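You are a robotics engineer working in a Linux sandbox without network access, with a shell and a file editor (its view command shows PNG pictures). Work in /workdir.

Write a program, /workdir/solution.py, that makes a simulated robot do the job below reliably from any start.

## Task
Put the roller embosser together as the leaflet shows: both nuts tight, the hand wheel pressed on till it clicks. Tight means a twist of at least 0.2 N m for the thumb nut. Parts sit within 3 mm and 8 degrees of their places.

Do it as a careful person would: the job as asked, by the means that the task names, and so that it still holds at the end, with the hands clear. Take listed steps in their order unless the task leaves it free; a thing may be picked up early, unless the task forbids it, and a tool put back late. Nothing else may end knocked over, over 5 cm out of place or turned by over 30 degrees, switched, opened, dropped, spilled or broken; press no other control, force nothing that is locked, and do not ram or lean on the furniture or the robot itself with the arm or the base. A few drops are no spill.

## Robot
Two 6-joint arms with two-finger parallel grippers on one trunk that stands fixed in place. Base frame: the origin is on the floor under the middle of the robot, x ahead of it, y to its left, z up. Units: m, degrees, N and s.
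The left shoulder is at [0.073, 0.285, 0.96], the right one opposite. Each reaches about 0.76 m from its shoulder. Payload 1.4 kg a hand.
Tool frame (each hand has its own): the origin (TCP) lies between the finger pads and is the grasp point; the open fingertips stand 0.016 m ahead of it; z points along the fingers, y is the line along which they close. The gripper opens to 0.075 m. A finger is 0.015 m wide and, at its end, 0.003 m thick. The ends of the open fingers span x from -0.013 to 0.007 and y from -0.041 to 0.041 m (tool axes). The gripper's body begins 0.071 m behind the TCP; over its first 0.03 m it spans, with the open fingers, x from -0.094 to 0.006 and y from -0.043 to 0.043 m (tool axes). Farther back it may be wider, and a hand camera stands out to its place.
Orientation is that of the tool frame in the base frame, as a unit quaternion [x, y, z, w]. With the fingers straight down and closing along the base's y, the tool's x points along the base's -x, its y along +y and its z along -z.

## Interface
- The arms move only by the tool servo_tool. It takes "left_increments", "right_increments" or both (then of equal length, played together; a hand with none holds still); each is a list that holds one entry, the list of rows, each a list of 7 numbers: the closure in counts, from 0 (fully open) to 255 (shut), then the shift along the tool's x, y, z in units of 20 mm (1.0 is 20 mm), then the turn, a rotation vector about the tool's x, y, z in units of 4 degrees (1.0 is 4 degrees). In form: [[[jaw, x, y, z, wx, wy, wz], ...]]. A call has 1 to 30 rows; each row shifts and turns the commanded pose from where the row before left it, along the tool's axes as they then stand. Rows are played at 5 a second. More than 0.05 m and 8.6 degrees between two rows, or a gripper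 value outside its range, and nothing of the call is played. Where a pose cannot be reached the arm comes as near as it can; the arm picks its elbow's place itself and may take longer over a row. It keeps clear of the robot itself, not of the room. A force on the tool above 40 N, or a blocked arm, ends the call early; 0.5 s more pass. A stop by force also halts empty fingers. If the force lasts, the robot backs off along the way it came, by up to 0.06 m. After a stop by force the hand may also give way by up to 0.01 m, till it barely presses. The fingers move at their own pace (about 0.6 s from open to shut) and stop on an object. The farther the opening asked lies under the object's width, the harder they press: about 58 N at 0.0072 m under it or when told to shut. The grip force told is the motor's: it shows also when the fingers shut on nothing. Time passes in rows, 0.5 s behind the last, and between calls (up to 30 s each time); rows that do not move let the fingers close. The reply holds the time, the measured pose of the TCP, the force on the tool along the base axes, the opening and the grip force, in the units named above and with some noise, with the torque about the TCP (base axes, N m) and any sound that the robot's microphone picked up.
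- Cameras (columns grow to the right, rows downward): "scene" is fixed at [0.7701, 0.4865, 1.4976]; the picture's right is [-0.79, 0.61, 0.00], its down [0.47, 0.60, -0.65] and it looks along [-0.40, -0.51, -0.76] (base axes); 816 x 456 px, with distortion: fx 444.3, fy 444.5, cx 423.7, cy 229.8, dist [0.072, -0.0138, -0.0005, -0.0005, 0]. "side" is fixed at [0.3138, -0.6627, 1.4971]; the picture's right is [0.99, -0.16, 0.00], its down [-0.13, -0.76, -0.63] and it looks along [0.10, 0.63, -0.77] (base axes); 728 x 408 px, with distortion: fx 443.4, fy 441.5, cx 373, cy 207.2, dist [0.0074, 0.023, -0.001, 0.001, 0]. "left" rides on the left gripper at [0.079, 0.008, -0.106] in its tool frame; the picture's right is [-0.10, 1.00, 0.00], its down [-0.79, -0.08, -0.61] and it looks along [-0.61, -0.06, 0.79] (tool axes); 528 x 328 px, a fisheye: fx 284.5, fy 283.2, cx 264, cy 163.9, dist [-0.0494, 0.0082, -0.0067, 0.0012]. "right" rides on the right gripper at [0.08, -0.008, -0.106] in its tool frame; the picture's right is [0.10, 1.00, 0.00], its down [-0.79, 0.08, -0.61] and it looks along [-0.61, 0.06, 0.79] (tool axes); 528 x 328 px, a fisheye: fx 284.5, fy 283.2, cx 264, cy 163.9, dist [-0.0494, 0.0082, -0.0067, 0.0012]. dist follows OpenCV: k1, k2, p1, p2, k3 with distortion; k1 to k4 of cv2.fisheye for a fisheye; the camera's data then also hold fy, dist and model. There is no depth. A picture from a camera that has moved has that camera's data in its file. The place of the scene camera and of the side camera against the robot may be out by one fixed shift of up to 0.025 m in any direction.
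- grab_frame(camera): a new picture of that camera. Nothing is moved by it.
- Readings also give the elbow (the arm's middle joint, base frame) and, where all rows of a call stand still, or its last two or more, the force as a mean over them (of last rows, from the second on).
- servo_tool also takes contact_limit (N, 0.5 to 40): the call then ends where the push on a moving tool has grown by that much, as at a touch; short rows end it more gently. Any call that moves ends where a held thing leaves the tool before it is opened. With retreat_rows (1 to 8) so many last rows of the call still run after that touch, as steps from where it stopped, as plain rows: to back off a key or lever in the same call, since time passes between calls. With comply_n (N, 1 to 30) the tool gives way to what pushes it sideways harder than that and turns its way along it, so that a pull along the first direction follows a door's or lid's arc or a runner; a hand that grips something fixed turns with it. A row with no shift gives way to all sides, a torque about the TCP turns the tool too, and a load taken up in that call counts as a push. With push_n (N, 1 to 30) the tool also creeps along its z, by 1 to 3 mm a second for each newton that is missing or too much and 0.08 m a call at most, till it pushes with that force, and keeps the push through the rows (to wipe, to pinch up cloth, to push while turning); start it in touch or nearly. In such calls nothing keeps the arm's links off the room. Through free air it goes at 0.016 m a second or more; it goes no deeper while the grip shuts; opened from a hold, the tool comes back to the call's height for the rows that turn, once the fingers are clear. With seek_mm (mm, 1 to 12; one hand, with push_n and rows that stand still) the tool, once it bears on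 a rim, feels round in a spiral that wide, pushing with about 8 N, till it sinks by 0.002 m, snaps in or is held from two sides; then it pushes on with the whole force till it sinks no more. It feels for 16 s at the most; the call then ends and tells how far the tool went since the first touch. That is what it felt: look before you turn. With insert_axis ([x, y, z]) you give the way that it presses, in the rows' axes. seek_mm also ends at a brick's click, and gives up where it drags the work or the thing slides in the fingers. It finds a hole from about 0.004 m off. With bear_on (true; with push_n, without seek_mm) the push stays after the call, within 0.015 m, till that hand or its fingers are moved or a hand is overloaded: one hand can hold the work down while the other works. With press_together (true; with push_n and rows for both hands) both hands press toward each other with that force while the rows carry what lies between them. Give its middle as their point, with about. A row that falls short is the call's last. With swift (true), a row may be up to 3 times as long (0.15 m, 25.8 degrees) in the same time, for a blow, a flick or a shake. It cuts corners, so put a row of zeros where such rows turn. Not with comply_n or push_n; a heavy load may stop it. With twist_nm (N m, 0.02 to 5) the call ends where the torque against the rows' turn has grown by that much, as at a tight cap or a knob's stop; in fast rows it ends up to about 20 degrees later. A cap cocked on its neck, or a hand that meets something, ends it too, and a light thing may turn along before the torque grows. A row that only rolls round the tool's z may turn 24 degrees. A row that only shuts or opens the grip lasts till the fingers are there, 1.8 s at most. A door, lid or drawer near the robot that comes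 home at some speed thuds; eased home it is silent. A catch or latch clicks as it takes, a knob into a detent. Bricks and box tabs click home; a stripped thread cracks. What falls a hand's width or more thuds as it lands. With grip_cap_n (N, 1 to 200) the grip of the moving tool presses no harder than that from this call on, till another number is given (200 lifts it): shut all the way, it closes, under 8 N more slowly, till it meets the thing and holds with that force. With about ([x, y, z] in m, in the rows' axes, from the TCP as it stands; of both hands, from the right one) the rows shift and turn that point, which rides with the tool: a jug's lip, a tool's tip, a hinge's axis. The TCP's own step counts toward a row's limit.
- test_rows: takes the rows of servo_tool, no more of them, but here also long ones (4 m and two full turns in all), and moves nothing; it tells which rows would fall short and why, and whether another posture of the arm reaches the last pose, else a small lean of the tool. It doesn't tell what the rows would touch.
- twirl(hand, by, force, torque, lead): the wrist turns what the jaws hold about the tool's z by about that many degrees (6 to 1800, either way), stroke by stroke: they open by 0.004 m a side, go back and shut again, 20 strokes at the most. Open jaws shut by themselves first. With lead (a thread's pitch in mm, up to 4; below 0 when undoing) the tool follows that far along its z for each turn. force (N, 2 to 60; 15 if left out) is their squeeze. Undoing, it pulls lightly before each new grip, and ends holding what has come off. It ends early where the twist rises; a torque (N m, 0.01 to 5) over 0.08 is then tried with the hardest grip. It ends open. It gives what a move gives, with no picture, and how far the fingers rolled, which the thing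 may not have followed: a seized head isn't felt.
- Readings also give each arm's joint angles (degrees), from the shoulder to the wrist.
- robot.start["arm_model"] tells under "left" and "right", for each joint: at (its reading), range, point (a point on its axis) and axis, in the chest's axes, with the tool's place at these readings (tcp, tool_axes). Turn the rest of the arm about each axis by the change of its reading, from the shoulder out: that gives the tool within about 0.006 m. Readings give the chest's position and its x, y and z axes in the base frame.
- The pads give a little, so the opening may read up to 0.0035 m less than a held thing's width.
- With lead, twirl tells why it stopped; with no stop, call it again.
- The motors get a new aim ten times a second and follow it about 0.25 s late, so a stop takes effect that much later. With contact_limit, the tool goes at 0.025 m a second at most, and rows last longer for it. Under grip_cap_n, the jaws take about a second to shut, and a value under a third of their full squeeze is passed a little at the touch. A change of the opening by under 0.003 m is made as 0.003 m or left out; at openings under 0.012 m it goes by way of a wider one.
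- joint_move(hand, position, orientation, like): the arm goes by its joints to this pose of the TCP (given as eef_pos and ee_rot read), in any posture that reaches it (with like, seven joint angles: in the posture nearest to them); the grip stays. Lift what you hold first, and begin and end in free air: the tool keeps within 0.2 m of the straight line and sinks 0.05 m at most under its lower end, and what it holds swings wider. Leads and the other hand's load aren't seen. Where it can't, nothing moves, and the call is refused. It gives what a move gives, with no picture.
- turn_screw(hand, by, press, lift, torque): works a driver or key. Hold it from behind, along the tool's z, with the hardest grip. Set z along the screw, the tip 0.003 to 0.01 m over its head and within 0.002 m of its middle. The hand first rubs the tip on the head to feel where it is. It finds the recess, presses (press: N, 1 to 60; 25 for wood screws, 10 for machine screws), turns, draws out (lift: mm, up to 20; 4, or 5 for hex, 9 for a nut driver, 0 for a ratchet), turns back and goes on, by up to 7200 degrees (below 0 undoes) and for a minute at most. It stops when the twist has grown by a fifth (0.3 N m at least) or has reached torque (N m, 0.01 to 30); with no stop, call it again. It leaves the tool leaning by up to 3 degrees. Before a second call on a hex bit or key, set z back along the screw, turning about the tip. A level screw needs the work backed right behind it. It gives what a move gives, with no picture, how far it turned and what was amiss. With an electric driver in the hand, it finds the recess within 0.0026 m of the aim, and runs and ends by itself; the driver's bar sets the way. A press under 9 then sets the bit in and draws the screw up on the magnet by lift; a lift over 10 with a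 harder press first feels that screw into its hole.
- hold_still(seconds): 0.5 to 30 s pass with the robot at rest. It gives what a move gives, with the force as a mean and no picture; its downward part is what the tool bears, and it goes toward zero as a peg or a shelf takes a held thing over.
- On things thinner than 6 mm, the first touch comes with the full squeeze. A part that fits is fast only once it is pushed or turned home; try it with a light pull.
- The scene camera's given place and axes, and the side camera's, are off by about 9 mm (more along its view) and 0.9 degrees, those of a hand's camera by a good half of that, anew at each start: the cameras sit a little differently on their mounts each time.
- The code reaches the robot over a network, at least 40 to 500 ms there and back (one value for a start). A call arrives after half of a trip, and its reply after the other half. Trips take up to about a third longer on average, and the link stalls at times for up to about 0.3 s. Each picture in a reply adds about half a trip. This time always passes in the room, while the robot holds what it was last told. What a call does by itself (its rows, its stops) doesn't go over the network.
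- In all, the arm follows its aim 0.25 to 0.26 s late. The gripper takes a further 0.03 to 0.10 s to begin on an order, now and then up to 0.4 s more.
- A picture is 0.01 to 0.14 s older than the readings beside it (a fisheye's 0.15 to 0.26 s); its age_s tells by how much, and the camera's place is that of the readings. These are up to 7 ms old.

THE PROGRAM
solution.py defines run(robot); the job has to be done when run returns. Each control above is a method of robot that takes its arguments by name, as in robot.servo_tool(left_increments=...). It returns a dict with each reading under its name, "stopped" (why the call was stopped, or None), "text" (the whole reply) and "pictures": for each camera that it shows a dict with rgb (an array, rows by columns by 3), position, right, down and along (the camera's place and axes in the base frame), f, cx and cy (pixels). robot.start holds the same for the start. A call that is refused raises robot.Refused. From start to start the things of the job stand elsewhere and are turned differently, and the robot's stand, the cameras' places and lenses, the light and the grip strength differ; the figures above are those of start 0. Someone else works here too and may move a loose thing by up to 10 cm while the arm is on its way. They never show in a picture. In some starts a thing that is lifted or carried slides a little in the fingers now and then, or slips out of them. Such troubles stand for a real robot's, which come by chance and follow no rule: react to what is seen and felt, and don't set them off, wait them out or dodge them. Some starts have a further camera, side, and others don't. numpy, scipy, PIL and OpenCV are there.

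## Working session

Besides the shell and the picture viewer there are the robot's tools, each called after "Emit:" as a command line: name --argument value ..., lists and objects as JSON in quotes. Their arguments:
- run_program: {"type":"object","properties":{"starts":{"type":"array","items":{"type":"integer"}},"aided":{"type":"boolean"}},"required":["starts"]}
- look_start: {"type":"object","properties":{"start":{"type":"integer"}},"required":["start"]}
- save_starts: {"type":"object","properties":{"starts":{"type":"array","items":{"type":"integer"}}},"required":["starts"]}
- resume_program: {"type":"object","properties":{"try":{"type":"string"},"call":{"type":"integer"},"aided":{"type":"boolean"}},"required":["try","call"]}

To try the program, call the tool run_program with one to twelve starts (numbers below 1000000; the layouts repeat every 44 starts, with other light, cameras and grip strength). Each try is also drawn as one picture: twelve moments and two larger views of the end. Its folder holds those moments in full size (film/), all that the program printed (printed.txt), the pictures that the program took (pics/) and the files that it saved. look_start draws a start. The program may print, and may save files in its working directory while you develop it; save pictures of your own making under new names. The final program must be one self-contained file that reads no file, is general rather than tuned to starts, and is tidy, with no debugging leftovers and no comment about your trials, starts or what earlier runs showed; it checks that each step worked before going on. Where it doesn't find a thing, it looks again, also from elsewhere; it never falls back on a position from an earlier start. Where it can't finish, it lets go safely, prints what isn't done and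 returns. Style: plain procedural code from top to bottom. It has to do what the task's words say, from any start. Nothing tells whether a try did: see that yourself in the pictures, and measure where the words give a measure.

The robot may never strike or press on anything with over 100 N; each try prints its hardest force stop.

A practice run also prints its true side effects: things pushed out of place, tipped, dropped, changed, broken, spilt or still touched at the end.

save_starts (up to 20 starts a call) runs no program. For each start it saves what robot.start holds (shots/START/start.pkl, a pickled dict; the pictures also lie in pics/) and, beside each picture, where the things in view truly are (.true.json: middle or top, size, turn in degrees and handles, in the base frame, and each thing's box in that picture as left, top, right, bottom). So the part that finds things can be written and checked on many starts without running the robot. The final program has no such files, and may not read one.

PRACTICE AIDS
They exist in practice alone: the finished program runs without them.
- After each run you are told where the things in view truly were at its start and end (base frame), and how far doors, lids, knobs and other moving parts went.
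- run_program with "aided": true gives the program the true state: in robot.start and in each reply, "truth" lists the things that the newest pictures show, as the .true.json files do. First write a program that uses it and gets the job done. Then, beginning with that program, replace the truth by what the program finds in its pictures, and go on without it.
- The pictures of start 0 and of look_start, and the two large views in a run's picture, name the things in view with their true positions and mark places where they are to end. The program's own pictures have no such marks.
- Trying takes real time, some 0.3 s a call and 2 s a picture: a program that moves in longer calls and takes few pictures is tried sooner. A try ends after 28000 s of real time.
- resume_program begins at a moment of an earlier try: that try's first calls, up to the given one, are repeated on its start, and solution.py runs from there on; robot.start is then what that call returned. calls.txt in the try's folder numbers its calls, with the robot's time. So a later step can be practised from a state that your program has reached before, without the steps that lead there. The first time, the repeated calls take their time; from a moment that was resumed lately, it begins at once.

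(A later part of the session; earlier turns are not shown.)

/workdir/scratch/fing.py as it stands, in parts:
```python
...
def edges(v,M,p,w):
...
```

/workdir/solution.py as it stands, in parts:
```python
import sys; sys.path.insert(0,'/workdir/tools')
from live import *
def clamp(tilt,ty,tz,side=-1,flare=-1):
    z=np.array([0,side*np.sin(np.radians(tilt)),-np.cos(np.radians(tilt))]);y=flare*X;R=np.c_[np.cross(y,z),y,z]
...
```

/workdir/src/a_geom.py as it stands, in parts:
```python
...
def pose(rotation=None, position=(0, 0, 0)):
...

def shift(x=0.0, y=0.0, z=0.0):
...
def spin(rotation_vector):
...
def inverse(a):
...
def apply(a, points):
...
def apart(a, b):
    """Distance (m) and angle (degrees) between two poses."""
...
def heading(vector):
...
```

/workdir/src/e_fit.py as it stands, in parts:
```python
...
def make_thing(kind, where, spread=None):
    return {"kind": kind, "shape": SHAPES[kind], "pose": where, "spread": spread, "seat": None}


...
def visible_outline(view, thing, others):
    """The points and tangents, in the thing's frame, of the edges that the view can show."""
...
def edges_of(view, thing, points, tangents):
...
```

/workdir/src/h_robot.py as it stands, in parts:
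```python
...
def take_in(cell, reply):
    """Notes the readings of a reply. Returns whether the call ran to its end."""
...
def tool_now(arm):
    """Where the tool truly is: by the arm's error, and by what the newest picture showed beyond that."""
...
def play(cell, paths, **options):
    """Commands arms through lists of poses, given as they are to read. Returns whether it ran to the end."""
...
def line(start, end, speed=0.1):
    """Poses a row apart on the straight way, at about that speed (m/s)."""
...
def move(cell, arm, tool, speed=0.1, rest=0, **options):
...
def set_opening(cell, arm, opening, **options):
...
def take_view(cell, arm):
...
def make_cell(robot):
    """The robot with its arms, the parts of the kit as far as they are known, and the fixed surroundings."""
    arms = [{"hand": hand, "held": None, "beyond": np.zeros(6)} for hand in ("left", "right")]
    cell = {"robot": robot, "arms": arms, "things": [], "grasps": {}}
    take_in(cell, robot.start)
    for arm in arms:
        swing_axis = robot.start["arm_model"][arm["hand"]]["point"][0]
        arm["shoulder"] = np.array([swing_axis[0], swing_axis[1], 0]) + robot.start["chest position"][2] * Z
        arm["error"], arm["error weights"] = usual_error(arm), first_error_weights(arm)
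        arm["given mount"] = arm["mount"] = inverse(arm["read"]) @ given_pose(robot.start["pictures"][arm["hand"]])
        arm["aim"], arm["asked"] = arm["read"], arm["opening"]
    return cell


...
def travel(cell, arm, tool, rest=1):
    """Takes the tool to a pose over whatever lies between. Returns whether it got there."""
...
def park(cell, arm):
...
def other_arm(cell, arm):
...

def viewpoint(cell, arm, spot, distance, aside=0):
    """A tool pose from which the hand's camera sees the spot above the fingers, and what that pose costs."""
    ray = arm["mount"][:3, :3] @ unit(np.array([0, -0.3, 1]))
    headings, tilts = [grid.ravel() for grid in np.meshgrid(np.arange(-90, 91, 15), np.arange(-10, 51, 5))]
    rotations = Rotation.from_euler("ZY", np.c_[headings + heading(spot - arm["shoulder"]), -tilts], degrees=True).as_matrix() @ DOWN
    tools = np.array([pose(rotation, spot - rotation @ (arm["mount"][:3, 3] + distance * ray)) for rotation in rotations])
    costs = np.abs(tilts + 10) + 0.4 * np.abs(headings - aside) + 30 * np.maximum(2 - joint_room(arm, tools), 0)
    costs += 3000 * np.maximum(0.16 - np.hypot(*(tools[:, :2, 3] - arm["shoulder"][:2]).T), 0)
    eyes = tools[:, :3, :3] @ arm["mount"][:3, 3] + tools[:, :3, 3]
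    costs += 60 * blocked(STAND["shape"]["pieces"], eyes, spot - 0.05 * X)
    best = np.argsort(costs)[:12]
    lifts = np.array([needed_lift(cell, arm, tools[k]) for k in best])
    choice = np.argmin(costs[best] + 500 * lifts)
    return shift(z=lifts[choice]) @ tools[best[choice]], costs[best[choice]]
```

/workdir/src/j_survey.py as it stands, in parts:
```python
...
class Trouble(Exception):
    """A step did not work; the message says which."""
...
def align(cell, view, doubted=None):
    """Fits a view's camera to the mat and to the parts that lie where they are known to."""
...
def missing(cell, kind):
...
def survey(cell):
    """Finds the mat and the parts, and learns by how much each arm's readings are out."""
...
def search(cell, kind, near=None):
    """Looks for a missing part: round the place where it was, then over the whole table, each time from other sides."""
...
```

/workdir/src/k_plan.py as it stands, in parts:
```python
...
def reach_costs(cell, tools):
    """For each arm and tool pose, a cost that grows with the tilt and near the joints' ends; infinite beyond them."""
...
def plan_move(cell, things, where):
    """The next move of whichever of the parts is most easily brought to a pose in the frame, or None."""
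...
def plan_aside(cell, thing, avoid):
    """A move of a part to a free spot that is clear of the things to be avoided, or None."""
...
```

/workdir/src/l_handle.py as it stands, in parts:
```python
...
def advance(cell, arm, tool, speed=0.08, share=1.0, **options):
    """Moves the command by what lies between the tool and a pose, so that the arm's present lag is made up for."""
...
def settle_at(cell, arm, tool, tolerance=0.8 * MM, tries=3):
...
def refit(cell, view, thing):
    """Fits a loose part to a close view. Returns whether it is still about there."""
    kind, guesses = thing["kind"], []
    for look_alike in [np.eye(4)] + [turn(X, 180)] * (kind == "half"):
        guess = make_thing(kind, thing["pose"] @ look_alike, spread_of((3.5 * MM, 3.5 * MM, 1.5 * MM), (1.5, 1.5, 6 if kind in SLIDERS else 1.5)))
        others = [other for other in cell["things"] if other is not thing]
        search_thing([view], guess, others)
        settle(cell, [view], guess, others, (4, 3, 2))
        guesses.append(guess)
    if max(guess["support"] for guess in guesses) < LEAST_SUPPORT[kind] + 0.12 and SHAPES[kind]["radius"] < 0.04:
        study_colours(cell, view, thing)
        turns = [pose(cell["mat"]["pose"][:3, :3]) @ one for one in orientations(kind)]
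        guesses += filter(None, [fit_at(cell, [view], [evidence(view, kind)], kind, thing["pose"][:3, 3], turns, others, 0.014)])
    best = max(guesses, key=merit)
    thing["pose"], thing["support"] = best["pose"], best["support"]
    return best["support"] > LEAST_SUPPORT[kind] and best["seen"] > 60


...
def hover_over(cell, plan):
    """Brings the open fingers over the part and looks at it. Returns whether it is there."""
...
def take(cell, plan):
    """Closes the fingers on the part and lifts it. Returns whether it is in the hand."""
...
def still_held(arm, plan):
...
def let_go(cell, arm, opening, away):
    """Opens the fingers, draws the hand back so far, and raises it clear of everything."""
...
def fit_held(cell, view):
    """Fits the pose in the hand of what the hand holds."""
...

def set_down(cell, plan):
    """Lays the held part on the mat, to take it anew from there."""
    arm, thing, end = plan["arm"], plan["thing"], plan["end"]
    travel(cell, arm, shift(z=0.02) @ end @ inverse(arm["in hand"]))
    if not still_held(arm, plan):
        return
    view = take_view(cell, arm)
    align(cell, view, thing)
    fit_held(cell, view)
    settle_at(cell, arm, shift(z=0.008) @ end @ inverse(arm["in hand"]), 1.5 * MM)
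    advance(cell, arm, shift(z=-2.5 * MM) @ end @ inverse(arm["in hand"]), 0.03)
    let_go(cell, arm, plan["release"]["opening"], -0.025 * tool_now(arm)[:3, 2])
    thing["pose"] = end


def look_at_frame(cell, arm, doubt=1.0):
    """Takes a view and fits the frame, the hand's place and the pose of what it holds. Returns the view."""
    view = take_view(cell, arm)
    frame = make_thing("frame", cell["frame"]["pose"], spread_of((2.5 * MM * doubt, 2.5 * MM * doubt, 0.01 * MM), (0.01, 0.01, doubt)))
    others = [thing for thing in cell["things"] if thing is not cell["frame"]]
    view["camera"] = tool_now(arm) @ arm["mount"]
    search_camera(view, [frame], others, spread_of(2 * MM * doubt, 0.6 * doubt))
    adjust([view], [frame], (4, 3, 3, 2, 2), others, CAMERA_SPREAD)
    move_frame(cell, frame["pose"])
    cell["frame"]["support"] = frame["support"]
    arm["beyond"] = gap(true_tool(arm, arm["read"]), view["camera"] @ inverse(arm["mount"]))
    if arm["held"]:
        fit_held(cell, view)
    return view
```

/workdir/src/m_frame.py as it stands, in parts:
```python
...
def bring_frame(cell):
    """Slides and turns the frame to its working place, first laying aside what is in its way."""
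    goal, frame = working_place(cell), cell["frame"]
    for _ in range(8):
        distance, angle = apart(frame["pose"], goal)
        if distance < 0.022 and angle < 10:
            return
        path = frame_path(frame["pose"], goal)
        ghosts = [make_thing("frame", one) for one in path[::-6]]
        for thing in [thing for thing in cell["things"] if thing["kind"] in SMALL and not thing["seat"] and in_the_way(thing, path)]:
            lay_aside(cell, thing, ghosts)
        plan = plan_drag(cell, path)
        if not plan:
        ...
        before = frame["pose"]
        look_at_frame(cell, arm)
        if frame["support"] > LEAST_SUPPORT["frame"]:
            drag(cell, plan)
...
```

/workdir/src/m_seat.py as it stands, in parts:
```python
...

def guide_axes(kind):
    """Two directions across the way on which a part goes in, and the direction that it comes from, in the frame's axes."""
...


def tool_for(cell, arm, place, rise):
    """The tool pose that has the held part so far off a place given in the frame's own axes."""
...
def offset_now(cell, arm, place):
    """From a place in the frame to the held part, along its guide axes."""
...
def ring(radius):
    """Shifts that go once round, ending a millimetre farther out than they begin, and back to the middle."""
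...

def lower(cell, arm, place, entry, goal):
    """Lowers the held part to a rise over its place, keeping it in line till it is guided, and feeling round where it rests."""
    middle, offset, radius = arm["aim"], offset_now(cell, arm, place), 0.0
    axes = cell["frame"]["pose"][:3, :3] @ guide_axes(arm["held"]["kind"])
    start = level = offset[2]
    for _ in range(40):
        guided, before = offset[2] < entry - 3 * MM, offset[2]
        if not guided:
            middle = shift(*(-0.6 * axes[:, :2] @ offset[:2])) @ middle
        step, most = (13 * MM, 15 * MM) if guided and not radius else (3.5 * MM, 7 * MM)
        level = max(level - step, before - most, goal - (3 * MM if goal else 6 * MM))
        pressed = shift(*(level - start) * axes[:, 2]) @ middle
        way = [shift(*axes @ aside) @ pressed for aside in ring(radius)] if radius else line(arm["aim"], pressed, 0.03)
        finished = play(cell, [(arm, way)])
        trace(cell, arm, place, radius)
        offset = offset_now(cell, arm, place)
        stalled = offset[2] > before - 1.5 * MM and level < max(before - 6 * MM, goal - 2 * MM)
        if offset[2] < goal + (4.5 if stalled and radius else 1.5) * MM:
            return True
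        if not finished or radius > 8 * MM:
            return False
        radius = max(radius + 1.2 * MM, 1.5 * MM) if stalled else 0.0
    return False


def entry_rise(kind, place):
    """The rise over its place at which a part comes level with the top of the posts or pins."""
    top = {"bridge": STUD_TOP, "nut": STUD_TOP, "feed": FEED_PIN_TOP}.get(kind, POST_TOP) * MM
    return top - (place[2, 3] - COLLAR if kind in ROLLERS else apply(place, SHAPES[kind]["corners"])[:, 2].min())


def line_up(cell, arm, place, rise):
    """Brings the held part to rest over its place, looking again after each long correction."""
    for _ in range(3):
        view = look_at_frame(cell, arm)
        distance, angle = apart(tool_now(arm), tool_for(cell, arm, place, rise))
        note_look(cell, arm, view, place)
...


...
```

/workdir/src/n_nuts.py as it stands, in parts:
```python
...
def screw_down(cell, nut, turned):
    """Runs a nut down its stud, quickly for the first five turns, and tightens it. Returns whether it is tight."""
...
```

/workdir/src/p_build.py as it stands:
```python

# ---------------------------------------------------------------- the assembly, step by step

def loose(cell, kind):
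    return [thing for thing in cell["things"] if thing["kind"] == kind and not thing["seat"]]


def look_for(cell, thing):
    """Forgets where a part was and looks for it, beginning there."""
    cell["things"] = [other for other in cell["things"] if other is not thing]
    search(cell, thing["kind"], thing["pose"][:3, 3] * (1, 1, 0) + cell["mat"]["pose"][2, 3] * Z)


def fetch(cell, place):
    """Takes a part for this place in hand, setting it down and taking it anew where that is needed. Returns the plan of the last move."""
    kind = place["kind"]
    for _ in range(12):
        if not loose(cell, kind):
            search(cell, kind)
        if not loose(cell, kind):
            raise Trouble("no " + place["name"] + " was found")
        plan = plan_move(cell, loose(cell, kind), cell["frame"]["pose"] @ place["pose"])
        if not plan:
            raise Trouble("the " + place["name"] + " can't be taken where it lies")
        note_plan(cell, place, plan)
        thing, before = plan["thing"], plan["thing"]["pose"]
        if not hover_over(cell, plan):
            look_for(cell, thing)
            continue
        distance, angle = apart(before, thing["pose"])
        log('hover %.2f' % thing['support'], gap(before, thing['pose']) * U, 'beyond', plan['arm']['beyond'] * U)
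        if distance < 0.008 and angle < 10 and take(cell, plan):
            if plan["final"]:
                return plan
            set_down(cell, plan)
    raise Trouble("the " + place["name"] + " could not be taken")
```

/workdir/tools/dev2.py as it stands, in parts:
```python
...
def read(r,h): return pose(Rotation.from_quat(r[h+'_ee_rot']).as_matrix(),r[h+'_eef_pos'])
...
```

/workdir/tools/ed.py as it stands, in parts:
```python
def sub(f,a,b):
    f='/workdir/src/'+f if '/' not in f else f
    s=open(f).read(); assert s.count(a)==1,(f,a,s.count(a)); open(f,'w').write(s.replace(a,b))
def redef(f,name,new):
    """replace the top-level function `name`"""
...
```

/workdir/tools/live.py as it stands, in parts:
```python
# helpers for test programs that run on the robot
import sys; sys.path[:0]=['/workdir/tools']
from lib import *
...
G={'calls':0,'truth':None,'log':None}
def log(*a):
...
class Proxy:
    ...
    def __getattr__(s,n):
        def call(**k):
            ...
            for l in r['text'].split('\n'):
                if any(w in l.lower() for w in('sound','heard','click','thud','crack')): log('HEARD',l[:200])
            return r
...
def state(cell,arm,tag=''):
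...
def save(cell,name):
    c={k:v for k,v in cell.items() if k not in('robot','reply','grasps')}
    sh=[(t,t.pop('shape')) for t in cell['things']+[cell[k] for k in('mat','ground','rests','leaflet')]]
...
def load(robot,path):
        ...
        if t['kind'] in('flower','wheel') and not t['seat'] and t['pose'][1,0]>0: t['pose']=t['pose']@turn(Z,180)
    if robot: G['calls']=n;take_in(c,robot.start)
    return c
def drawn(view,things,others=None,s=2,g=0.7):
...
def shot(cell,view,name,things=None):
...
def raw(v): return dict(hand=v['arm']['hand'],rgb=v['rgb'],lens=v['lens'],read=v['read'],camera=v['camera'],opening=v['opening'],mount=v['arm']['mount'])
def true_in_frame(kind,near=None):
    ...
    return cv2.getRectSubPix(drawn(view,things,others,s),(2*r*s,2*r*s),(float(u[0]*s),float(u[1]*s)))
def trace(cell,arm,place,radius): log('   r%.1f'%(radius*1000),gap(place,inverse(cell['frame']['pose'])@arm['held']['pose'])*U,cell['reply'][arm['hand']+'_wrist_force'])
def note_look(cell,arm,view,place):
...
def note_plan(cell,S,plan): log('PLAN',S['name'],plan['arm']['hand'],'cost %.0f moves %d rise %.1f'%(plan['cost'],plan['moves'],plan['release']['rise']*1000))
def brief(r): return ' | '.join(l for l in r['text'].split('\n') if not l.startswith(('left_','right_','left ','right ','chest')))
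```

```bash
cd /workdir; cp -r src scratch/src_bak2; cat > scratch/e1.py <<'EOF'
import sys,re; sys.path.insert(0,'/workdir/tools')
from ed import *
# strip hooks
for f in ('m_frame.py','m_seat.py','n_nuts.py','p_build.py'):
    p='/workdir/src/'+f; s=open(p).read()
    s=''.join(l for l in s.splitlines(True) if not re.match(r'\s*(log|trace|note_look|note_plan|state)\(',l))
    open(p,'w').write(s)
sub('e_fit.py','"spread": spread, "seat": None}','"spread": spread, "seat": None, "unsure": False}')
sub('l_handle.py','''    if max(guess["support"] for guess in guesses) < LEAST_SUPPORT[kind] + 0.12 and SHAPES[kind]["radius"] < 0.04:''',
'''    if (thing["unsure"] or max(guess["support"] for guess in guesses) < LEAST_SUPPORT[kind] + 0.12) and SHAPES[kind]["radius"] < 0.04:''')
sub('l_handle.py','''    thing["pose"], thing["support"] = best["pose"], best["support"]
''','''    thing["pose"], thing["support"], thing["unsure"] = best["pose"], best["support"], False
''')
redef('l_handle.py','set_down','''
def set_down(cell, plan):
    """Lays the held part on the mat."""
    arm, thing, release = plan["arm"], plan["thing"], plan["release"]
    end = shift(z=release["rise"]) @ release["held"]
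    travel(cell, arm, shift(z=0.02) @ end @ inverse(arm["in hand"]))
    if still_held(arm, plan):
        view = take_view(cell, arm)
        align(cell, view, thing)
        fit_held(cell, view)
        settle_at(cell, arm, shift(z=0.008) @ end @ inverse(arm["in hand"]), 1.5 * MM)
        advance(cell, arm, shift(z=-2.5 * MM) @ end @ inverse(arm["in hand"]), 0.03)
        let_go(cell, arm, release["opening"], -0.025 * tool_now(arm)[:3, 2])
        thing["pose"], thing["unsure"] = release["pose"], apart(release["pose"], release["held"])[1] > 5


def look_for(cell, thing):
    """Forgets where a part was and looks for it, beginning there."""
    cell["things"] = [other for other in cell["things"] if other is not thing]
    search(cell, thing["kind"], thing["pose"][:3, 3] * (1, 1, 0) + cell["mat"]["pose"][2, 3] * Z)


def pick_up(cell, plan):
    """Looks at the part, and takes it if it lies as planned. Returns whether it is in the hand."""
    thing, before = plan["thing"], plan["thing"]["pose"]
    if not hover_over(cell, plan):
        look_for(cell, thing)
        return False
    distance, angle = apart(before, thing["pose"])
    return distance < 0.008 and angle < 10 and take(cell, plan)


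def lay_aside(cell, thing, avoid):
    """Moves a part to a free spot that is clear of the things to be avoided."""
    for _ in range(4):
        plan = any(other is thing for other in cell["things"]) and plan_aside(cell, thing, avoid)
        if plan and pick_up(cell, plan):
            set_down(cell, plan)
            return
''')
sub('h_robot.py','def viewpoint(cell, arm, spot, distance, aside=0):','def viewpoint(cell, arm, spot, distance, aside=0, tilt=-10):')
sub('h_robot.py','np.abs(tilts + 10)','np.abs(tilts - tilt)')
redef('m_seat.py','lower','''
def lower(cell, arm, place, entry, goal):
    """Lowers the held part to a rise over its place, keeping it in line till it is guided, and feeling round where it rests."""
    kind, middle, offset, radius = arm["held"]["kind"], arm["aim"], offset_now(cell, arm, place), 0.0
    axes = cell["frame"]["pose"][:3, :3] @ guide_axes(kind)
    start = level = offset[2]
    for _ in range(40):
        guided, before = offset[2] < entry - 3 * MM, offset[2]
        if not guided:
            middle = shift(*(-0.6 * axes[:, :2] @ offset[:2])) @ middle
        step, most = (13 * MM, 15 * MM) if guided and not radius else (3.5 * MM, 7 * MM)
        level = max(level - step, before - most, goal - (3 * MM if goal and kind != "nut" else 6 * MM))
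        pressed = shift(*(level - start) * axes[:, 2]) @ middle
        way = [shift(*axes @ aside) @ pressed for aside in ring(radius)] if radius else line(arm["aim"], pressed, 0.03)
        finished = play(cell, [(arm, way)])
        offset = offset_now(cell, arm, place)
        stalled = offset[2] > before - 1.5 * MM and level < max(before - 6 * MM, goal - 2 * MM)
        if offset[2] < goal + (SLACK.get(kind, 4.5 * MM) if stalled and radius else 1.5 * MM):
            return True
        if not finished or radius > (5 if kind == "nut" else 8) * MM:
            return False
        radius = max(radius + 1.2 * MM, 1.5 * MM) if stalled else 0.0
    return False
''')
sub('m_seat.py','def guide_axes(kind):','''# How far a nut slides onto its stud before the thread takes it.
NUT_LEAD_IN = 4 * MM
# How far above its place a part may seem to have come to rest.
SLACK = {"nut": 1.5 * MM, "bridge": 7 * MM}


def guide_axes(kind):''')
redef('m_seat.py','entry_rise','''
def entry_rise(kind, place):
    """The rise over its place at which a part comes level with the top of the posts or pins, or with the end of the stub."""
    if kind == "wheel":
        return 14 * MM
    top = {"bridge": STUD_TOP, "nut": STUD_TOP, "feed": FEED_PIN_TOP}.get(kind, POST_TOP) * MM
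    return top - (place[2, 3] - COLLAR if kind in ROLLERS else apply(place, SHAPES[kind]["corners"])[:, 2].min())
''')
sub('m_seat.py','''        view = look_at_frame(cell, arm)
''','''        look_at_frame(cell, arm)
''')
redef('m_seat.py','put_in','''
def put_in(cell, plan, seat_pose):
    """Puts the held part into its place and lets it go. Returns whether it went in all the way."""
    arm, kind = plan["arm"], plan["thing"]["kind"]
    place = seat_pose @ plan["release"]["symmetry"]
    entry = entry_rise(kind, place)
    goal = {"nut": entry - NUT_LEAD_IN, "wheel": MM}.get(kind, plan["release"]["rise"])
    travel(cell, arm, tool_for(cell, arm, place, entry + 15 * MM))
    if kind in ROLLERS and still_held(arm, plan):
        line_up(cell, arm, place, entry + 5 * MM)
        entry = COLLAR
        advance(cell, arm, tool_for(cell, arm, place, entry + 13 * MM), 0.05)
    for _ in range(3):
        if not still_held(arm, plan):
            return False
        line_up(cell, arm, place, entry + 8 * MM)
        done = lower(cell, arm, place, entry, goal)
        if done or offset_now(cell, arm, place)[2] < entry - 5 * MM:
            break
        advance(cell, arm, tool_for(cell, arm, place, entry + 13 * MM), 0.05)
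    let_go(cell, arm, plan["release"]["opening"], 0.02 * Z)
    return done


def side_view(cell, arm, thing):
    """A slanting view of a part in the frame, from the side that shows most of its edges."""
    choices = []
    for aside in (-60, -30, 0, 30, 60):
        tool, cost = viewpoint(cell, arm, thing["pose"][:3, 3], 0.17 + thing["shape"]["radius"], aside, 15)
        view = dict(cell["blank view"], arm=arm, camera=tool @ arm["mount"], opening=arm["opening"])
        shown = edges_of(view, thing, *visible_outline(view, thing, cell["things"]))["length"].sum()
        choices.append((np.log(shown + 1) - 0.01 * cost - 0.002 * apart(tool_now(arm), tool)[1], tool))
    travel(cell, arm, max(choices, key=lambda choice: choice[0])[1])
    return look_at_frame(cell, arm)
''')
sub('h_robot.py','''        arm["aim"], arm["asked"] = arm["read"], arm["opening"]
    return cell''','''        arm["aim"], arm["asked"] = arm["read"], arm["opening"]
    cell["blank view"] = {"rgb": robot.start["pictures"]["left"]["rgb"], "lens": robot.start["pictures"]["left"]}
    return cell''')
open('/workdir/src/o_wheel.py','w').write('''

# ---------------------------------------------------------------- pressing the hand wheel home

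CLAMP_OPEN, CLAMP_HOME = 0.058, 0.0352


def clamp_poses():
    """Tool poses in the frame that have one fingertip behind the post and the other on the face of the hand wheel."""
    found = []
    for tilt, y, z in ((30, 31, 42), (40, 29, 42), (20, 37, 36)):
        along = -spin(np.radians(-tilt) * X) @ Z
        found.append(pose(np.transpose([np.cross(-X, along), -X, along]), np.array([93, y, z]) * MM - 0.016 * along))
    return np.array(found)


def press_wheel(cell):
    """Squeezes the hand wheel onto its stub, against the post. Returns whether it clicked home."""
    costs = reach_costs(cell, cell["frame"]["pose"] @ clamp_poses()) + (0, 4, 8)
    if not np.isfinite(costs.min()):
        raise Trouble("the hand wheel can't be reached for pressing")
    side, choice = np.unravel_index(costs.argmin(), costs.shape)
    arm, clamp = cell["arms"][side], clamp_poses()[choice]
    park(cell, other_arm(cell, arm))
    arm["asked"] = CLAMP_OPEN
    travel(cell, arm, cell["frame"]["pose"] @ clamp @ shift(z=-0.07))
    look_at_frame(cell, arm)
    tool = cell["frame"]["pose"] @ clamp
    settle_at(cell, arm, tool @ shift(z=-0.035))
    advance(cell, arm, tool, 0.04)
    settle_at(cell, arm, tool, 1.2 * MM, 2)
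    set_opening(cell, arm, 0.0)
    clicked = any(word in cell["reply"]["text"] for word in ("snap", "click")) or 0.031 < arm["opening"] < CLAMP_HOME
    let_go(cell, arm, CLAMP_OPEN, -0.06 * tool_now(arm)[:3, 2])
    return clicked
''')
open('/workdir/src/p_build.py','w').write('''

# ---------------------------------------------------------------- the assembly, step by step

def loose(cell, kind):
    return [thing for thing in cell["things"] if thing["kind"] == kind and not thing["seat"]]


def fetch(cell, place):
    """Takes a part for this place in hand, setting it down and taking it anew where that is needed. Returns the plan of the last move."""
    kind = place["kind"]
    for _ in range(12):
        if not loose(cell, kind):
            search(cell, kind)
        if not loose(cell, kind):
            raise Trouble("no " + place["name"] + " was found")
        plan = plan_move(cell, loose(cell, kind), cell["frame"]["pose"] @ place["pose"])
        if not plan:
            raise Trouble("the " + place["name"] + " can't be taken where it lies")
        if pick_up(cell, plan):
            if plan["final"]:
                return plan
            set_down(cell, plan)
    raise Trouble("the " + place["name"] + " could not be taken")


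def fit_part(cell, place):
    """Brings a part to its place in the frame and makes it fast there."""
    plan = fetch(cell, place)
    thing = plan["thing"]
    put_in(cell, plan, place["pose"])
    thing["seat"], thing["pose"] = place, cell["frame"]["pose"] @ place["pose"]
    side_view(cell, plan["arm"], thing)
    if place["kind"] == "nut" and not screw_down(cell, thing, 0):
        raise Trouble("a thumb nut did not get tight")
    if place["kind"] == "wheel" and not any(press_wheel(cell) for _ in range(3)):
        raise Trouble("the hand wheel did not click home")


def run(robot):
    cell, done = make_cell(robot), 0
    try:
        survey(cell)
        bring_frame(cell)
        for place in SEATS:
            fit_part(cell, place)
            done += 1
    except Trouble as trouble:
        print("Stopped:", trouble)
        print("Not done:", ", ".join(place["name"] for place in SEATS[done:]))
    for arm in cell["arms"]:
        park(cell, arm)
''')
EOF
python3 scratch/e1.py
cat > tools/hooks.py <<'EOF'
# wraps the program's functions with logging; exec'd in live's namespace
import time as _t, traceback as _tb
def wrap(name):
    def deco(f):
        inner=globals()[name]
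        globals()[name]=lambda *a,**k: f(inner,*a,**k)
    return deco
def now(cell): return 't=%.0f'%cell['reply']['time_s']
def keep(cell,view,name):
    things=[{k:v for k,v in t.items() if k!='shape'} for t in cell['things']]
    arm=view['arm'];held=[i for i,t in enumerate(cell['things']) if t is arm['held']]
    a={k:v for k,v in arm.items() if k!='held'}
    pickle.dump(dict(view=raw(view),arm=a,held=held,things=things,mat=cell['mat']['pose'],truth=G['truth']),open(f"{G['calls']:03d}_{name}.view",'wb'))
def true_near(kind,place,r=25):
    try: return [(p-place[:3,3]*1000,a) for p,a,*b in true_in_frame(kind) if np.linalg.norm(p[:2]-place[:2,3]*1000)<r and abs(p[2]-place[2,3]*1000-35)<45]
    except Exception: return None
@wrap('survey')
def _(f,cell):
    f(cell);log('SURVEY',now(cell),' '.join('%s%.0f'%(t['kind'][:3],100*t['support']) for t in cell['things']),'missing',[k for k in COUNTS if missing(cell,k)]);save(cell,'surveyed')
@wrap('search')
def _(f,cell,kind,near=None):
    log('SEARCH',kind,near,now(cell));f(cell,kind,near);log('SEARCHED',kind,missing(cell,kind),now(cell))
@wrap('bring_frame')
def _(f,cell):
    f(cell);log('FRAME AT',cell['frame']['pose'][:3,3]*1000,heading(cell['frame']['pose'][:3,0]),now(cell));save(cell,'placed')
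@wrap('drag')
def _(f,cell,plan):
    log('DRAG',plan['arm']['hand'],len(plan['path']),plan['width'],gap(cell['frame']['pose'],plan['path'][-1])*U);G['loud']=1;f(cell,plan);G['loud']=0;log('dragged, short by',gap(cell['frame']['pose'],plan['path'][-1])*U)
@wrap('fit_frame')
def _(f,cell,view,doubt):
    b=cell['frame']['pose'];r=f(cell,view,doubt);log('fit_frame',r,gap(b,cell['frame']['pose'])*U);shot(cell,view,'frame');return r
@wrap('play')
def _(f,cell,paths,**k):
    r=f(cell,paths,**k)
    if G.get('loud') or not r: state(cell,paths[0][0],'      ')
    return r
@wrap('plan_move')
def _(f,cell,things,where):
    t=_t.process_time();p=f(cell,things,where)
    log('PLAN',things[0]['kind'],now(cell),'cpu %.1f'%(_t.process_time()-t),p and '%s cost %.0f moves %d rise %.1f open %.0f w %.0f skew %.0f'%(p['arm']['hand'],p['cost'],p['moves'],p['release']['rise']*1000,p['opening']*1000,p['width']*1000,apart(p['skew'],np.eye(4))[1]));return p
@wrap('lay_aside')
def _(f,cell,thing,avoid): log('ASIDE',thing['kind']);f(cell,thing,avoid)
@wrap('refit')
def _(f,cell,view,thing):
    b=thing['pose'];r=f(cell,view,thing);log('hover',r,'%.2f'%thing['support'],gap(b,thing['pose'])*U,'beyond',view['arm']['beyond']*U);shot(cell,view,'hover_'+thing['kind']);keep(cell,view,'hover_'+thing['kind']);return r
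@wrap('take')
def _(f,cell,plan):
    r=f(cell,plan);a=plan['arm'];log('take',r,'w %.1f'%(a['opening']*1000),r and gap(inverse(plan['grasp']),a['in hand'])*U);return r
@wrap('set_down')
def _(f,cell,plan): log('SET DOWN');f(cell,plan)
@wrap('travel')
def _(f,cell,arm,tool,rest=1):
    r=f(cell,arm,tool,rest)
    if not r: log('TRAVEL FAILED',arm['hand'],gap(tool_now(arm),tool)*U)
    return r
@wrap('look_at_frame')
def _(f,cell,arm,*a):
    b=cell['frame']['pose'];v=f(cell,arm,*a);t=arm['held'];s='look F%.2f'%cell['frame']['support'];name=G.get('tag') or (t['kind'] if t else 'look')
    shot(cell,v,name);keep(cell,v,name);d=gap(b,cell['frame']['pose'])*U
    if t and G.get('place') is not None:
        place=G['place'];log(s,d[[0,1,5]],'P%.2f/%.0f'%(t['support'],t['seen']),'slip',gap(arm['as taken'],arm['in hand'])*U,'at',gap(place,inverse(cell['frame']['pose'])@t['pose'])*U,'true',(true_near(t['kind'],place) or [])[-1:])
    else: log(s,d[[0,1,5]])
    return v
@wrap('put_in')
def _(f,cell,plan,seat_pose,*a):
    G['place']=seat_pose@plan['release']['symmetry'];r=f(cell,plan,seat_pose,*a);G['place']=None;log('put_in',r);return r
@wrap('offset_now')
def _(f,cell,arm,place):
    log('   r%.1f'%(G.pop('r',0)*1000),gap(place,inverse(cell['frame']['pose'])@arm['held']['pose'])*U,cell['reply'][arm['hand']+'_wrist_force']);return f(cell,arm,place)
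@wrap('ring')
def _(f,r): G['r']=r;return f(r)
@wrap('side_view')
def _(f,cell,arm,thing):
    G['tag']='check_'+thing['kind'];v=f(cell,arm,thing);G['tag']=None;log('CHECK true',true_near(thing['kind'],thing['seat']['pose']));return v
@wrap('screw_down')
def _(f,cell,nut,*a):
    save(cell,'nut%d'%G['calls']);G['loud']=1;r=f(cell,nut,*a);G['loud']=0;log('SCREWED',r,now(cell));return r
@wrap('press_wheel')
def _(f,cell):
    save(cell,'wheel%d'%G['calls']);G['loud']=1;r=f(cell);G['loud']=0;log('PRESSED',r,now(cell));return r
@wrap('fit_part')
def _(f,cell,place):
    k=[i for i,s in enumerate(SEATS) if s is place or s['name']==place['name'] and np.allclose(s['pose'],place['pose'])][0]
    log('==== SEAT',k,place['name'],now(cell));f(cell,place);save(cell,'s%d'%k)
@wrap('run')
def _(f,robot):
    try: f(Proxy(robot))
    except Exception: log(_tb.format_exc());print(_tb.format_exc()[-600:])
    log('END t=%.0f cpu %.0f'%(G['last']['time_s'] if 'time_s' in G['last'] else -1,_t.process_time()))
EOF
python3 - <<'EOF'
s=open('/workdir/tools/live.py').read()
s=s[:s.index('def trace(')]+s[s.index('def brief('):]
s=s.replace("if k not in('robot','reply','grasps')}","if k not in('robot','reply','grasps','blank view')}")
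s=s.replace("    if robot: G['calls']=n;take_in(c,robot.start)\n","    st=pickle.load(open('/workdir/shots/0/start.pkl','rb'))['pictures']['left'];c['blank view']={'rgb':st['rgb'],'lens':st}\n    for t in c['things']: t.setdefault('unsure',False)\n    if robot: G['calls']=n;take_in(c,robot.start)\n")
s=s.replace("any(w in l.lower() for w in('sound','heard','click','thud','crack'))","n!='servo_tool' and any(w in l.lower() for w in('sound','heard','click','thud','crack'))")
s+="exec(compile(open('/workdir/tools/hooks.py').read(),'HOOKS','exec'))\n"
open('/workdir/tools/live.py','w').write(s)
open('/workdir/solution.py','w').write("import sys; sys.path.insert(0,'/workdir/tools')\nfrom live import *\n")
EOF
export OMP_NUM_THREADS=1; python3 -c "import solution; print(solution.run, solution.clamp_poses()[0])"; python3 -m pyflakes <(cat src/*.py) 2>&1 | head; cat runs/026_start32/log.txt | head -40; df -h /workdir | tail -1
```

```text
<function wrap.<locals>.deco.<locals>.<lambda> at 0x7f5e91632fc0> [[ 0.   -1.    0.    0.09]
 [-0.87 -0.   -0.5   0.04]
 [ 0.5  -0.   -0.87  0.06]
 [ 0.    0.    0.    1.  ]]
python3.13: No module named pyflakes
[163] [(array([115.,  19.,  37.]), 91, 158.0, [13, 62])] [(array([ 9., 18., 38.]), 90, 0.0, [17, 58])]
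[164]    r0.0 [-0.07  0.99  0.48  0.29 -0.34 -0.17] [0.0, -2.6, -0.7]
[168] [(array([105.,  19.,  37.]), 90, 180.0, [11, 63])] [(array([ 8., 18., 38.]), 90, 0.0, [17, 58])]
[172]  lag [-0.66 -1.15 -6.28  0.05 -0.51 -0.01] F [2.4, -1.6, -0.9] T [-0.01, -0.06, -0.03] w 0.057 
[172] SAVED c0
[173] 10 time_s: 250.3 8.2
[173]  lag [-1.06 -0.15 -7.98 -0.31 -0.28  0.06] F [0.09, -0.15, 0.04] T [-0.04, -0.02, 0.0] w 0.0363 
[174] [(array([104.,  19.,  37.]), 89, -173.0, [11, 63])] [(array([ 8., 18., 38.]), 90, 0.0, [17, 58])]
[175] 16 time_s: 252.1 12.0
[175]  lag [-1.16  0.15 -7.98 -0.18 -0.28 -0.04] F [0.0, 0.38, 0.35] T [-0.26, -0.11, -0.08] w 0.0355 
[176] [(array([103.,  19.,  37.]), 89, -168.0, [11, 63])] [(array([ 8., 18., 38.]), 90, 0.0, [17, 58])]
[177] NOTE heard: snap
[177] HEARD heard: snap
[177] 22 time_s: 253.9 | heard: snap 21.9
[177]  lag [-1.46  0.35 -7.98 -0.13 -0.16 -0.38] F [-0.69, 1.5, 0.75] T [-0.4, -0.15, -0.1] w 0.0344 
[178] [(array([103.,  19.,  38.]), 89, -166.0, [12, 64])] [(array([ 8., 18., 38.]), 90, 0.0, [17, 58])]
[179] 28 time_s: 255.8 27.6
[179]  lag [-1.46  0.35 -7.98 -0.13 -0.16 -0.38] F [0.01, 1.15, 0.2] T [-0.43, -0.12, -0.13] w 0.0344 
[180] [(array([103.,  19.,  38.]), 89, -166.0, [12, 64])] [(array([ 8., 18., 38.]), 90, 0.0, [17, 58])]
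[181] 35 time_s: 257.7 33.0
[181]  lag [-1.46  0.35 -7.98 -0.13 -0.16 -0.38] F [-0.01, 1.12, 0.09] T [-0.39, -0.08, -0.14] w 0.034 
[182] [(array([103.,  19.,  38.]), 89, -166.0, [12, 64])] [(array([ 8., 18., 38.]), 90, 0.0, [17, 58])]
[183] 45 time_s: 259.0 44.0
[183]  lag [-1.46  0.35 -7.98 -0.13 -0.16 -0.38] F [-0.03, 1.73, 0.42] T [-0.53, -0.15, -0.19] w 0.034 
[184] [(array([102.,  19.,  38.]), 89, -166.0, [12, 64])] [(array([ 8., 19., 38.]), 90, 0.0, [17, 58])]
[185] 200 time_s: 260.8 56.2
[185]  lag [-1.56  0.35 -7.98 -0.25 -0.16 -0.39] F [-0.11, 1.59, 0.66] T [-0.58, -0.15, -0.2] w 0.0337 
[186] [(array([102.,  19.,  38.]), 89, -166.0, [12, 64])] [(array([ 8., 19., 38.]), 90, 0.0, [17, 58])]
[189] [(array([103.,  19.,  38.]), 90, -180.0, [12, 64])] [(array([ 8., 19., 38.]), 90, 0.0, [17, 58])]
/dev/vda        252G  2.5G   79G   4% /
```

Emit:
run_program --starts '[2,5,7,8]' --aided true

```text
start 2: the program ran to its end; ended at 556 s after 330 calls; force stops 0; side effects: none; picture: runs/027_start2/film.png
truly, at the start (base frame, m): embosser frame middle [0.443, -0.007, 0.805], turned -23.0 degrees; half bearing middle [0.467, -0.367, 0.756], turned 104.0 degrees; double bearing middle [0.344, -0.136, 0.764], turned -26.0 degrees; half bearing middle [0.353, -0.334, 0.756], turned -91.0 degrees; spring pad middle [0.411, -0.235, 0.755], turned -180.0 degrees; half bearing middle [0.398, -0.285, 0.756], turned -32.0 degrees; double bearing middle [0.326, -0.408, 0.755], turned -116.0 degrees; half bearing middle [0.421, -0.173, 0.756], turned -91.0 degrees; spring pad middle [0.386, -0.377, 0.753], turned -15.0 degrees; rubber roller middle [0.376, 0.249, 0.764], turned -1.0 degrees; flower roller middle [0.452, 0.257, 0.764],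 turned 179.0 degrees; top bridge middle [0.579, 0.272, 0.76], turned 73.0 degrees; feed plate middle [0.564, -0.265, 0.762], turned -91.0 degrees; thumb nut middle [0.523, -0.372, 0.754], turned 168.0 degrees; thumb nut middle [0.576, -0.367, 0.754], turned -149.0 degrees; hand wheel middle [0.491, -0.184, 0.773], turned 179.0 degrees
truly, at the end (base frame, m): embosser frame middle [0.44, -0.003, 0.805], turned 119.0 degrees; half bearing middle [0.463, -0.081, 0.78], turned 119.0 degrees; double bearing middle [0.464, -0.082, 0.802], turned -61.0 degrees; half bearing middle [0.353, -0.334, 0.756], turned -91.0 degrees; spring pad middle [0.411, -0.235, 0.755], turned -180.0 degrees; half bearing middle [0.386, 0.059, 0.78], turned -61.0 degrees; double bearing middle [0.386, 0.059, 0.806], turned -61.0 degrees; half bearing middle [0.357, -0.273, 0.756], turned -40.0 degrees; spring pad middle [0.386, -0.377, 0.753], turned -15.0 degrees; rubber roller middle [0.42, -0.002, 0.787], turned -151.0 degrees; flower roller middle [0.424, -0.011, 0.819], turned 36.0 degrees; top bridge middle [0.579, 0.272, 0.76], turned 73.0 degrees; feed plate middle [0.564, -0.265, 0.762], turned -91.0 degrees; thumb nut middle [0.523, -0.372, 0.754], turned 168.0 degrees; thumb nut middle [0.576, -0.367, 0.754], turned -149.0 degrees; hand wheel middle [0.491, -0.184, 0.773], turned 179.0 degrees
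Stopped: the upper half bearing could not be taken
Not done: upper half bearing, upper half bearing, spring pad, spring pad, top bridge, thumb nut, thumb nut, feed plate, hand wheel

start 5: the program ran to its end; ended at 275 s after 126 calls; force stops 0; side effects: none; picture: runs/027_start5/film.png
truly, at the start (base frame, m): embosser frame middle [0.495, 0.091, 0.805], turned -90.0 degrees; half bearing middle [0.347, -0.314, 0.747], turned 43.0 degrees; double bearing middle [0.342, 0.194, 0.764], turned -164.0 degrees; half bearing middle [0.34, -0.242, 0.756], turned -90.0 degrees; spring pad middle [0.421, -0.191, 0.755], turned 180.0 degrees; half bearing middle [0.313, -0.173, 0.756], turned -32.0 degrees; double bearing middle [0.423, -0.305, 0.755], turned -114.0 degrees; half bearing middle [0.406, -0.08, 0.756], turned -90.0 degrees; spring pad middle [0.42, -0.142, 0.755], turned -103.0 degrees; rubber roller middle [0.354, 0.34, 0.764], turned 0.0 degrees; flower roller middle [0.431, 0.35, 0.764], turned -180.0 degrees; top bridge middle [0.562, 0.365, 0.752], turned -173.0 degrees; feed plate middle [0.55, -0.17, 0.762], turned -90.0 degrees; thumb nut middle [0.489, -0.236, 0.754], turned 2.0 degrees; thumb nut middle [0.583, -0.314, 0.745], turned 29.0 degrees; hand wheel middle [0.476, -0.09, 0.773], turned -180.0 degrees
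truly, at the end (base frame, m): embosser frame middle [0.374, 0.08, 0.805], turned 126.0 degrees; half bearing middle [0.338, -0.363, 0.747], turned 89.0 degrees; double bearing middle [0.381, 0.2, 0.764], turned -39.0 degrees; half bearing middle [0.304, -0.314, 0.756], turned -91.0 degrees; spring pad middle [0.387, -0.265, 0.755], turned 178.0 degrees; half bearing middle [0.279, -0.245, 0.756], turned -33.0 degrees; double bearing middle [0.411, -0.365, 0.755], turned -91.0 degrees; half bearing middle [0.374, -0.153, 0.756], turned -91.0 degrees; spring pad middle [0.387, -0.216, 0.755], turned -104.0 degrees; rubber roller middle [0.331, 0.27, 0.764], turned 0.0 degrees; flower roller middle [0.406, 0.277, 0.764], turned 0.0 degrees; top bridge middle [0.537, 0.3, 0.752], turned -164.0 degrees; feed plate middle [0.516, -0.246, 0.762], turned -91.0 degrees; thumb nut middle [0.454, -0.311, 0.754], turned 0.0 degrees; thumb nut middle [0.581, -0.348, 0.745], turned 73.0 degrees; hand wheel middle [0.442, -0.17, 0.773], turned 175.0 degrees
Stopped: the lower half bearing could not be taken
Not done: lower half bearing, lower half bearing, rubber roller, double bearing, double bearing, flower roller, upper half bearing, upper half bearing, spring pad, spring pad, top bridge, thumb nut, thumb nut, feed plate, hand wheel

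start 7: the program ran to its end; ended at 429 s after 260 calls; force stops 0; side effects: none; picture: runs/027_start7/film.png
truly, at the start (base frame, m): embosser frame middle [0.394, 0.01, 0.805], turned -6.0 degrees; half bearing middle [0.395, -0.192, 0.756], turned -138.0 degrees; double bearing middle [0.531, 0.011, 0.764], turned -174.0 degrees; half bearing middle [0.337, -0.284, 0.756], turned -91.0 degrees; spring pad middle [0.45, -0.341, 0.75], turned -166.0 degrees; half bearing middle [0.367, -0.365, 0.747], turned -27.0 degrees; double bearing middle [0.382, -0.272, 0.764], turned -91.0 degrees; half bearing middle [0.406, -0.124, 0.756], turned -91.0 degrees; spring pad middle [0.538, -0.319, 0.755], turned -138.0 degrees; rubber roller middle [0.364, 0.298, 0.764], turned -1.0 degrees; flower roller middle [0.44, 0.306, 0.764], turned 179.0 degrees; top bridge middle [0.537, 0.378, 0.76], turned 111.0 degrees; feed plate middle [0.548, -0.217, 0.762], turned -91.0 degrees; thumb nut middle [0.483, -0.241, 0.754], turned -31.0 degrees; thumb nut middle [0.316, -0.231, 0.754], turned 33.0 degrees; hand wheel middle [0.476, -0.135, 0.773], turned 179.0 degrees
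truly, at the end (base frame, m): embosser frame middle [0.407, 0.051, 0.805], turned 114.0 degrees; half bearing middle [0.424, -0.029, 0.78], turned -66.0 degrees; double bearing middle [0.531, 0.011, 0.764], turned -174.0 degrees; half bearing middle [0.337, -0.284, 0.756], turned -91.0 degrees; spring pad middle [0.451, -0.342, 0.75], turned -166.0 degrees; half bearing middle [0.359, 0.117, 0.78], turned -66.0 degrees; double bearing middle [0.424, -0.029, 0.802], turned -67.0 degrees; half bearing middle [0.406, -0.124, 0.756], turned -91.0 degrees; spring pad middle [0.538, -0.319, 0.755], turned -138.0 degrees; rubber roller middle [0.388, 0.054, 0.787], turned -156.0 degrees; flower roller middle [0.44, 0.306, 0.764], turned 179.0 degrees; top bridge middle [0.537, 0.379, 0.76], turned 111.0 degrees; feed plate middle [0.548, -0.217, 0.762], turned -91.0 degrees; thumb nut middle [0.483, -0.241, 0.754], turned -31.0 degrees; thumb nut middle [0.316, -0.231, 0.754], turned 33.0 degrees; hand wheel middle [0.476, -0.135, 0.773], turned 179.0 degrees
,precision=2,linewidth=200)
                                           ^^^^^^^^^^^^^^^
  File "HOOKS", line 34, in _
    for t,s in sh: t['shape']=s
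      ^^^^^^^^^^^^^^^^^
  File "SRC", line 1047, in play
  File "/workdir/tools/live.py", line 17, in call
    G['calls']+=1;r=getattr(s.r,n)(**k);G['last']=r
                    ~~~~~~~~~~~~~~^^^^^
           ~~~~~~~~~~~~^^
Refused: row 1 steps farther than a row can; nothing moved

start 8: the program ran to its end; ended at 685 s after 456 calls; force stops 0; side effects: em bridge is still touched; em nut0 is still touched; picture: runs/027_start8/film.png
truly, at the start (base frame, m): embosser frame middle [0.434, -0.051, 0.805], turned 36.0 degrees; half bearing middle [0.355, -0.282, 0.756], turned 89.0 degrees; double bearing middle [0.282, -0.266, 0.759], turned -83.0 degrees; half bearing middle [0.34, -0.392, 0.756], turned -90.0 degrees; spring pad middle [0.427, -0.449, 0.746], turned -81.0 degrees; half bearing middle [0.441, -0.277, 0.756], turned 78.0 degrees; double bearing middle [0.468, -0.331, 0.764], turned 93.0 degrees; half bearing middle [0.406, -0.23, 0.756], turned -90.0 degrees; spring pad middle [0.558, -0.429, 0.755], turned -168.0 degrees; rubber roller middle [0.354, 0.19, 0.764], turned 0.0 degrees; flower roller middle [0.431, 0.2, 0.764], turned -180.0 degrees; top bridge middle [0.545, 0.275, 0.76], turned 78.0 degrees; feed plate middle [0.55, -0.32, 0.762], turned -90.0 degrees; thumb nut middle [0.423, -0.316, 0.754], turned -179.0 degrees; thumb nut middle [0.513, -0.42, 0.754], turned 62.0 degrees; hand wheel middle [0.476, -0.24, 0.773], turned -180.0 degrees
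truly, at the end (base frame, m): embosser frame middle [0.372, -0.049, 0.805], turned 123.0 degrees; half bearing middle [0.401, -0.126, 0.78], turned 123.0 degrees; double bearing middle [0.314, 0.009, 0.806], turned -57.0 degrees; half bearing middle [0.314, 0.009, 0.828], turned -57.0 degrees; spring pad middle [0.314, 0.01, 0.841], turned -57.0 degrees; half bearing middle [0.314, 0.009, 0.78], turned 123.0 degrees; double bearing middle [0.401, -0.126, 0.802], turned 123.0 degrees; half bearing middle [0.401, -0.126, 0.824], turned -57.0 degrees; spring pad middle [0.401, -0.125, 0.837], turned -57.0 degrees; rubber roller middle [0.352, -0.049, 0.787], turned -147.0 degrees; flower roller middle [0.358, -0.059, 0.819], turned 40.0 degrees; top bridge middle [0.357, -0.059, 0.849], turned -57.0 degrees; feed plate middle [0.55, -0.32, 0.762], turned -90.0 degrees; thumb nut middle [0.297, -0.002, 0.861], turned 2.0 degrees; thumb nut middle [0.418, -0.114, 0.855], turned -177.0 degrees; hand wheel middle [0.476, -0.24, 0.773], turned -180.0 degrees
,precision=2,linewidth=200)
                                           ^^^^^^^^^^^^^^^
  File "HOOKS", line 34, in _
    for t,s in sh: t['shape']=s
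      ^^^^^^^^^^^^^^^^^
  File "SRC", line 1047, in play
  File "/workdir/tools/live.py", line 17, in call
    G['calls']+=1;r=getattr(s.r,n)(**k);G['last']=r
                    ~~~~~~~~~~~~~~^^^^^
           ~~~~~~~~~~~~^^
Refused: row 3 steps farther than a row can; nothing moved
```

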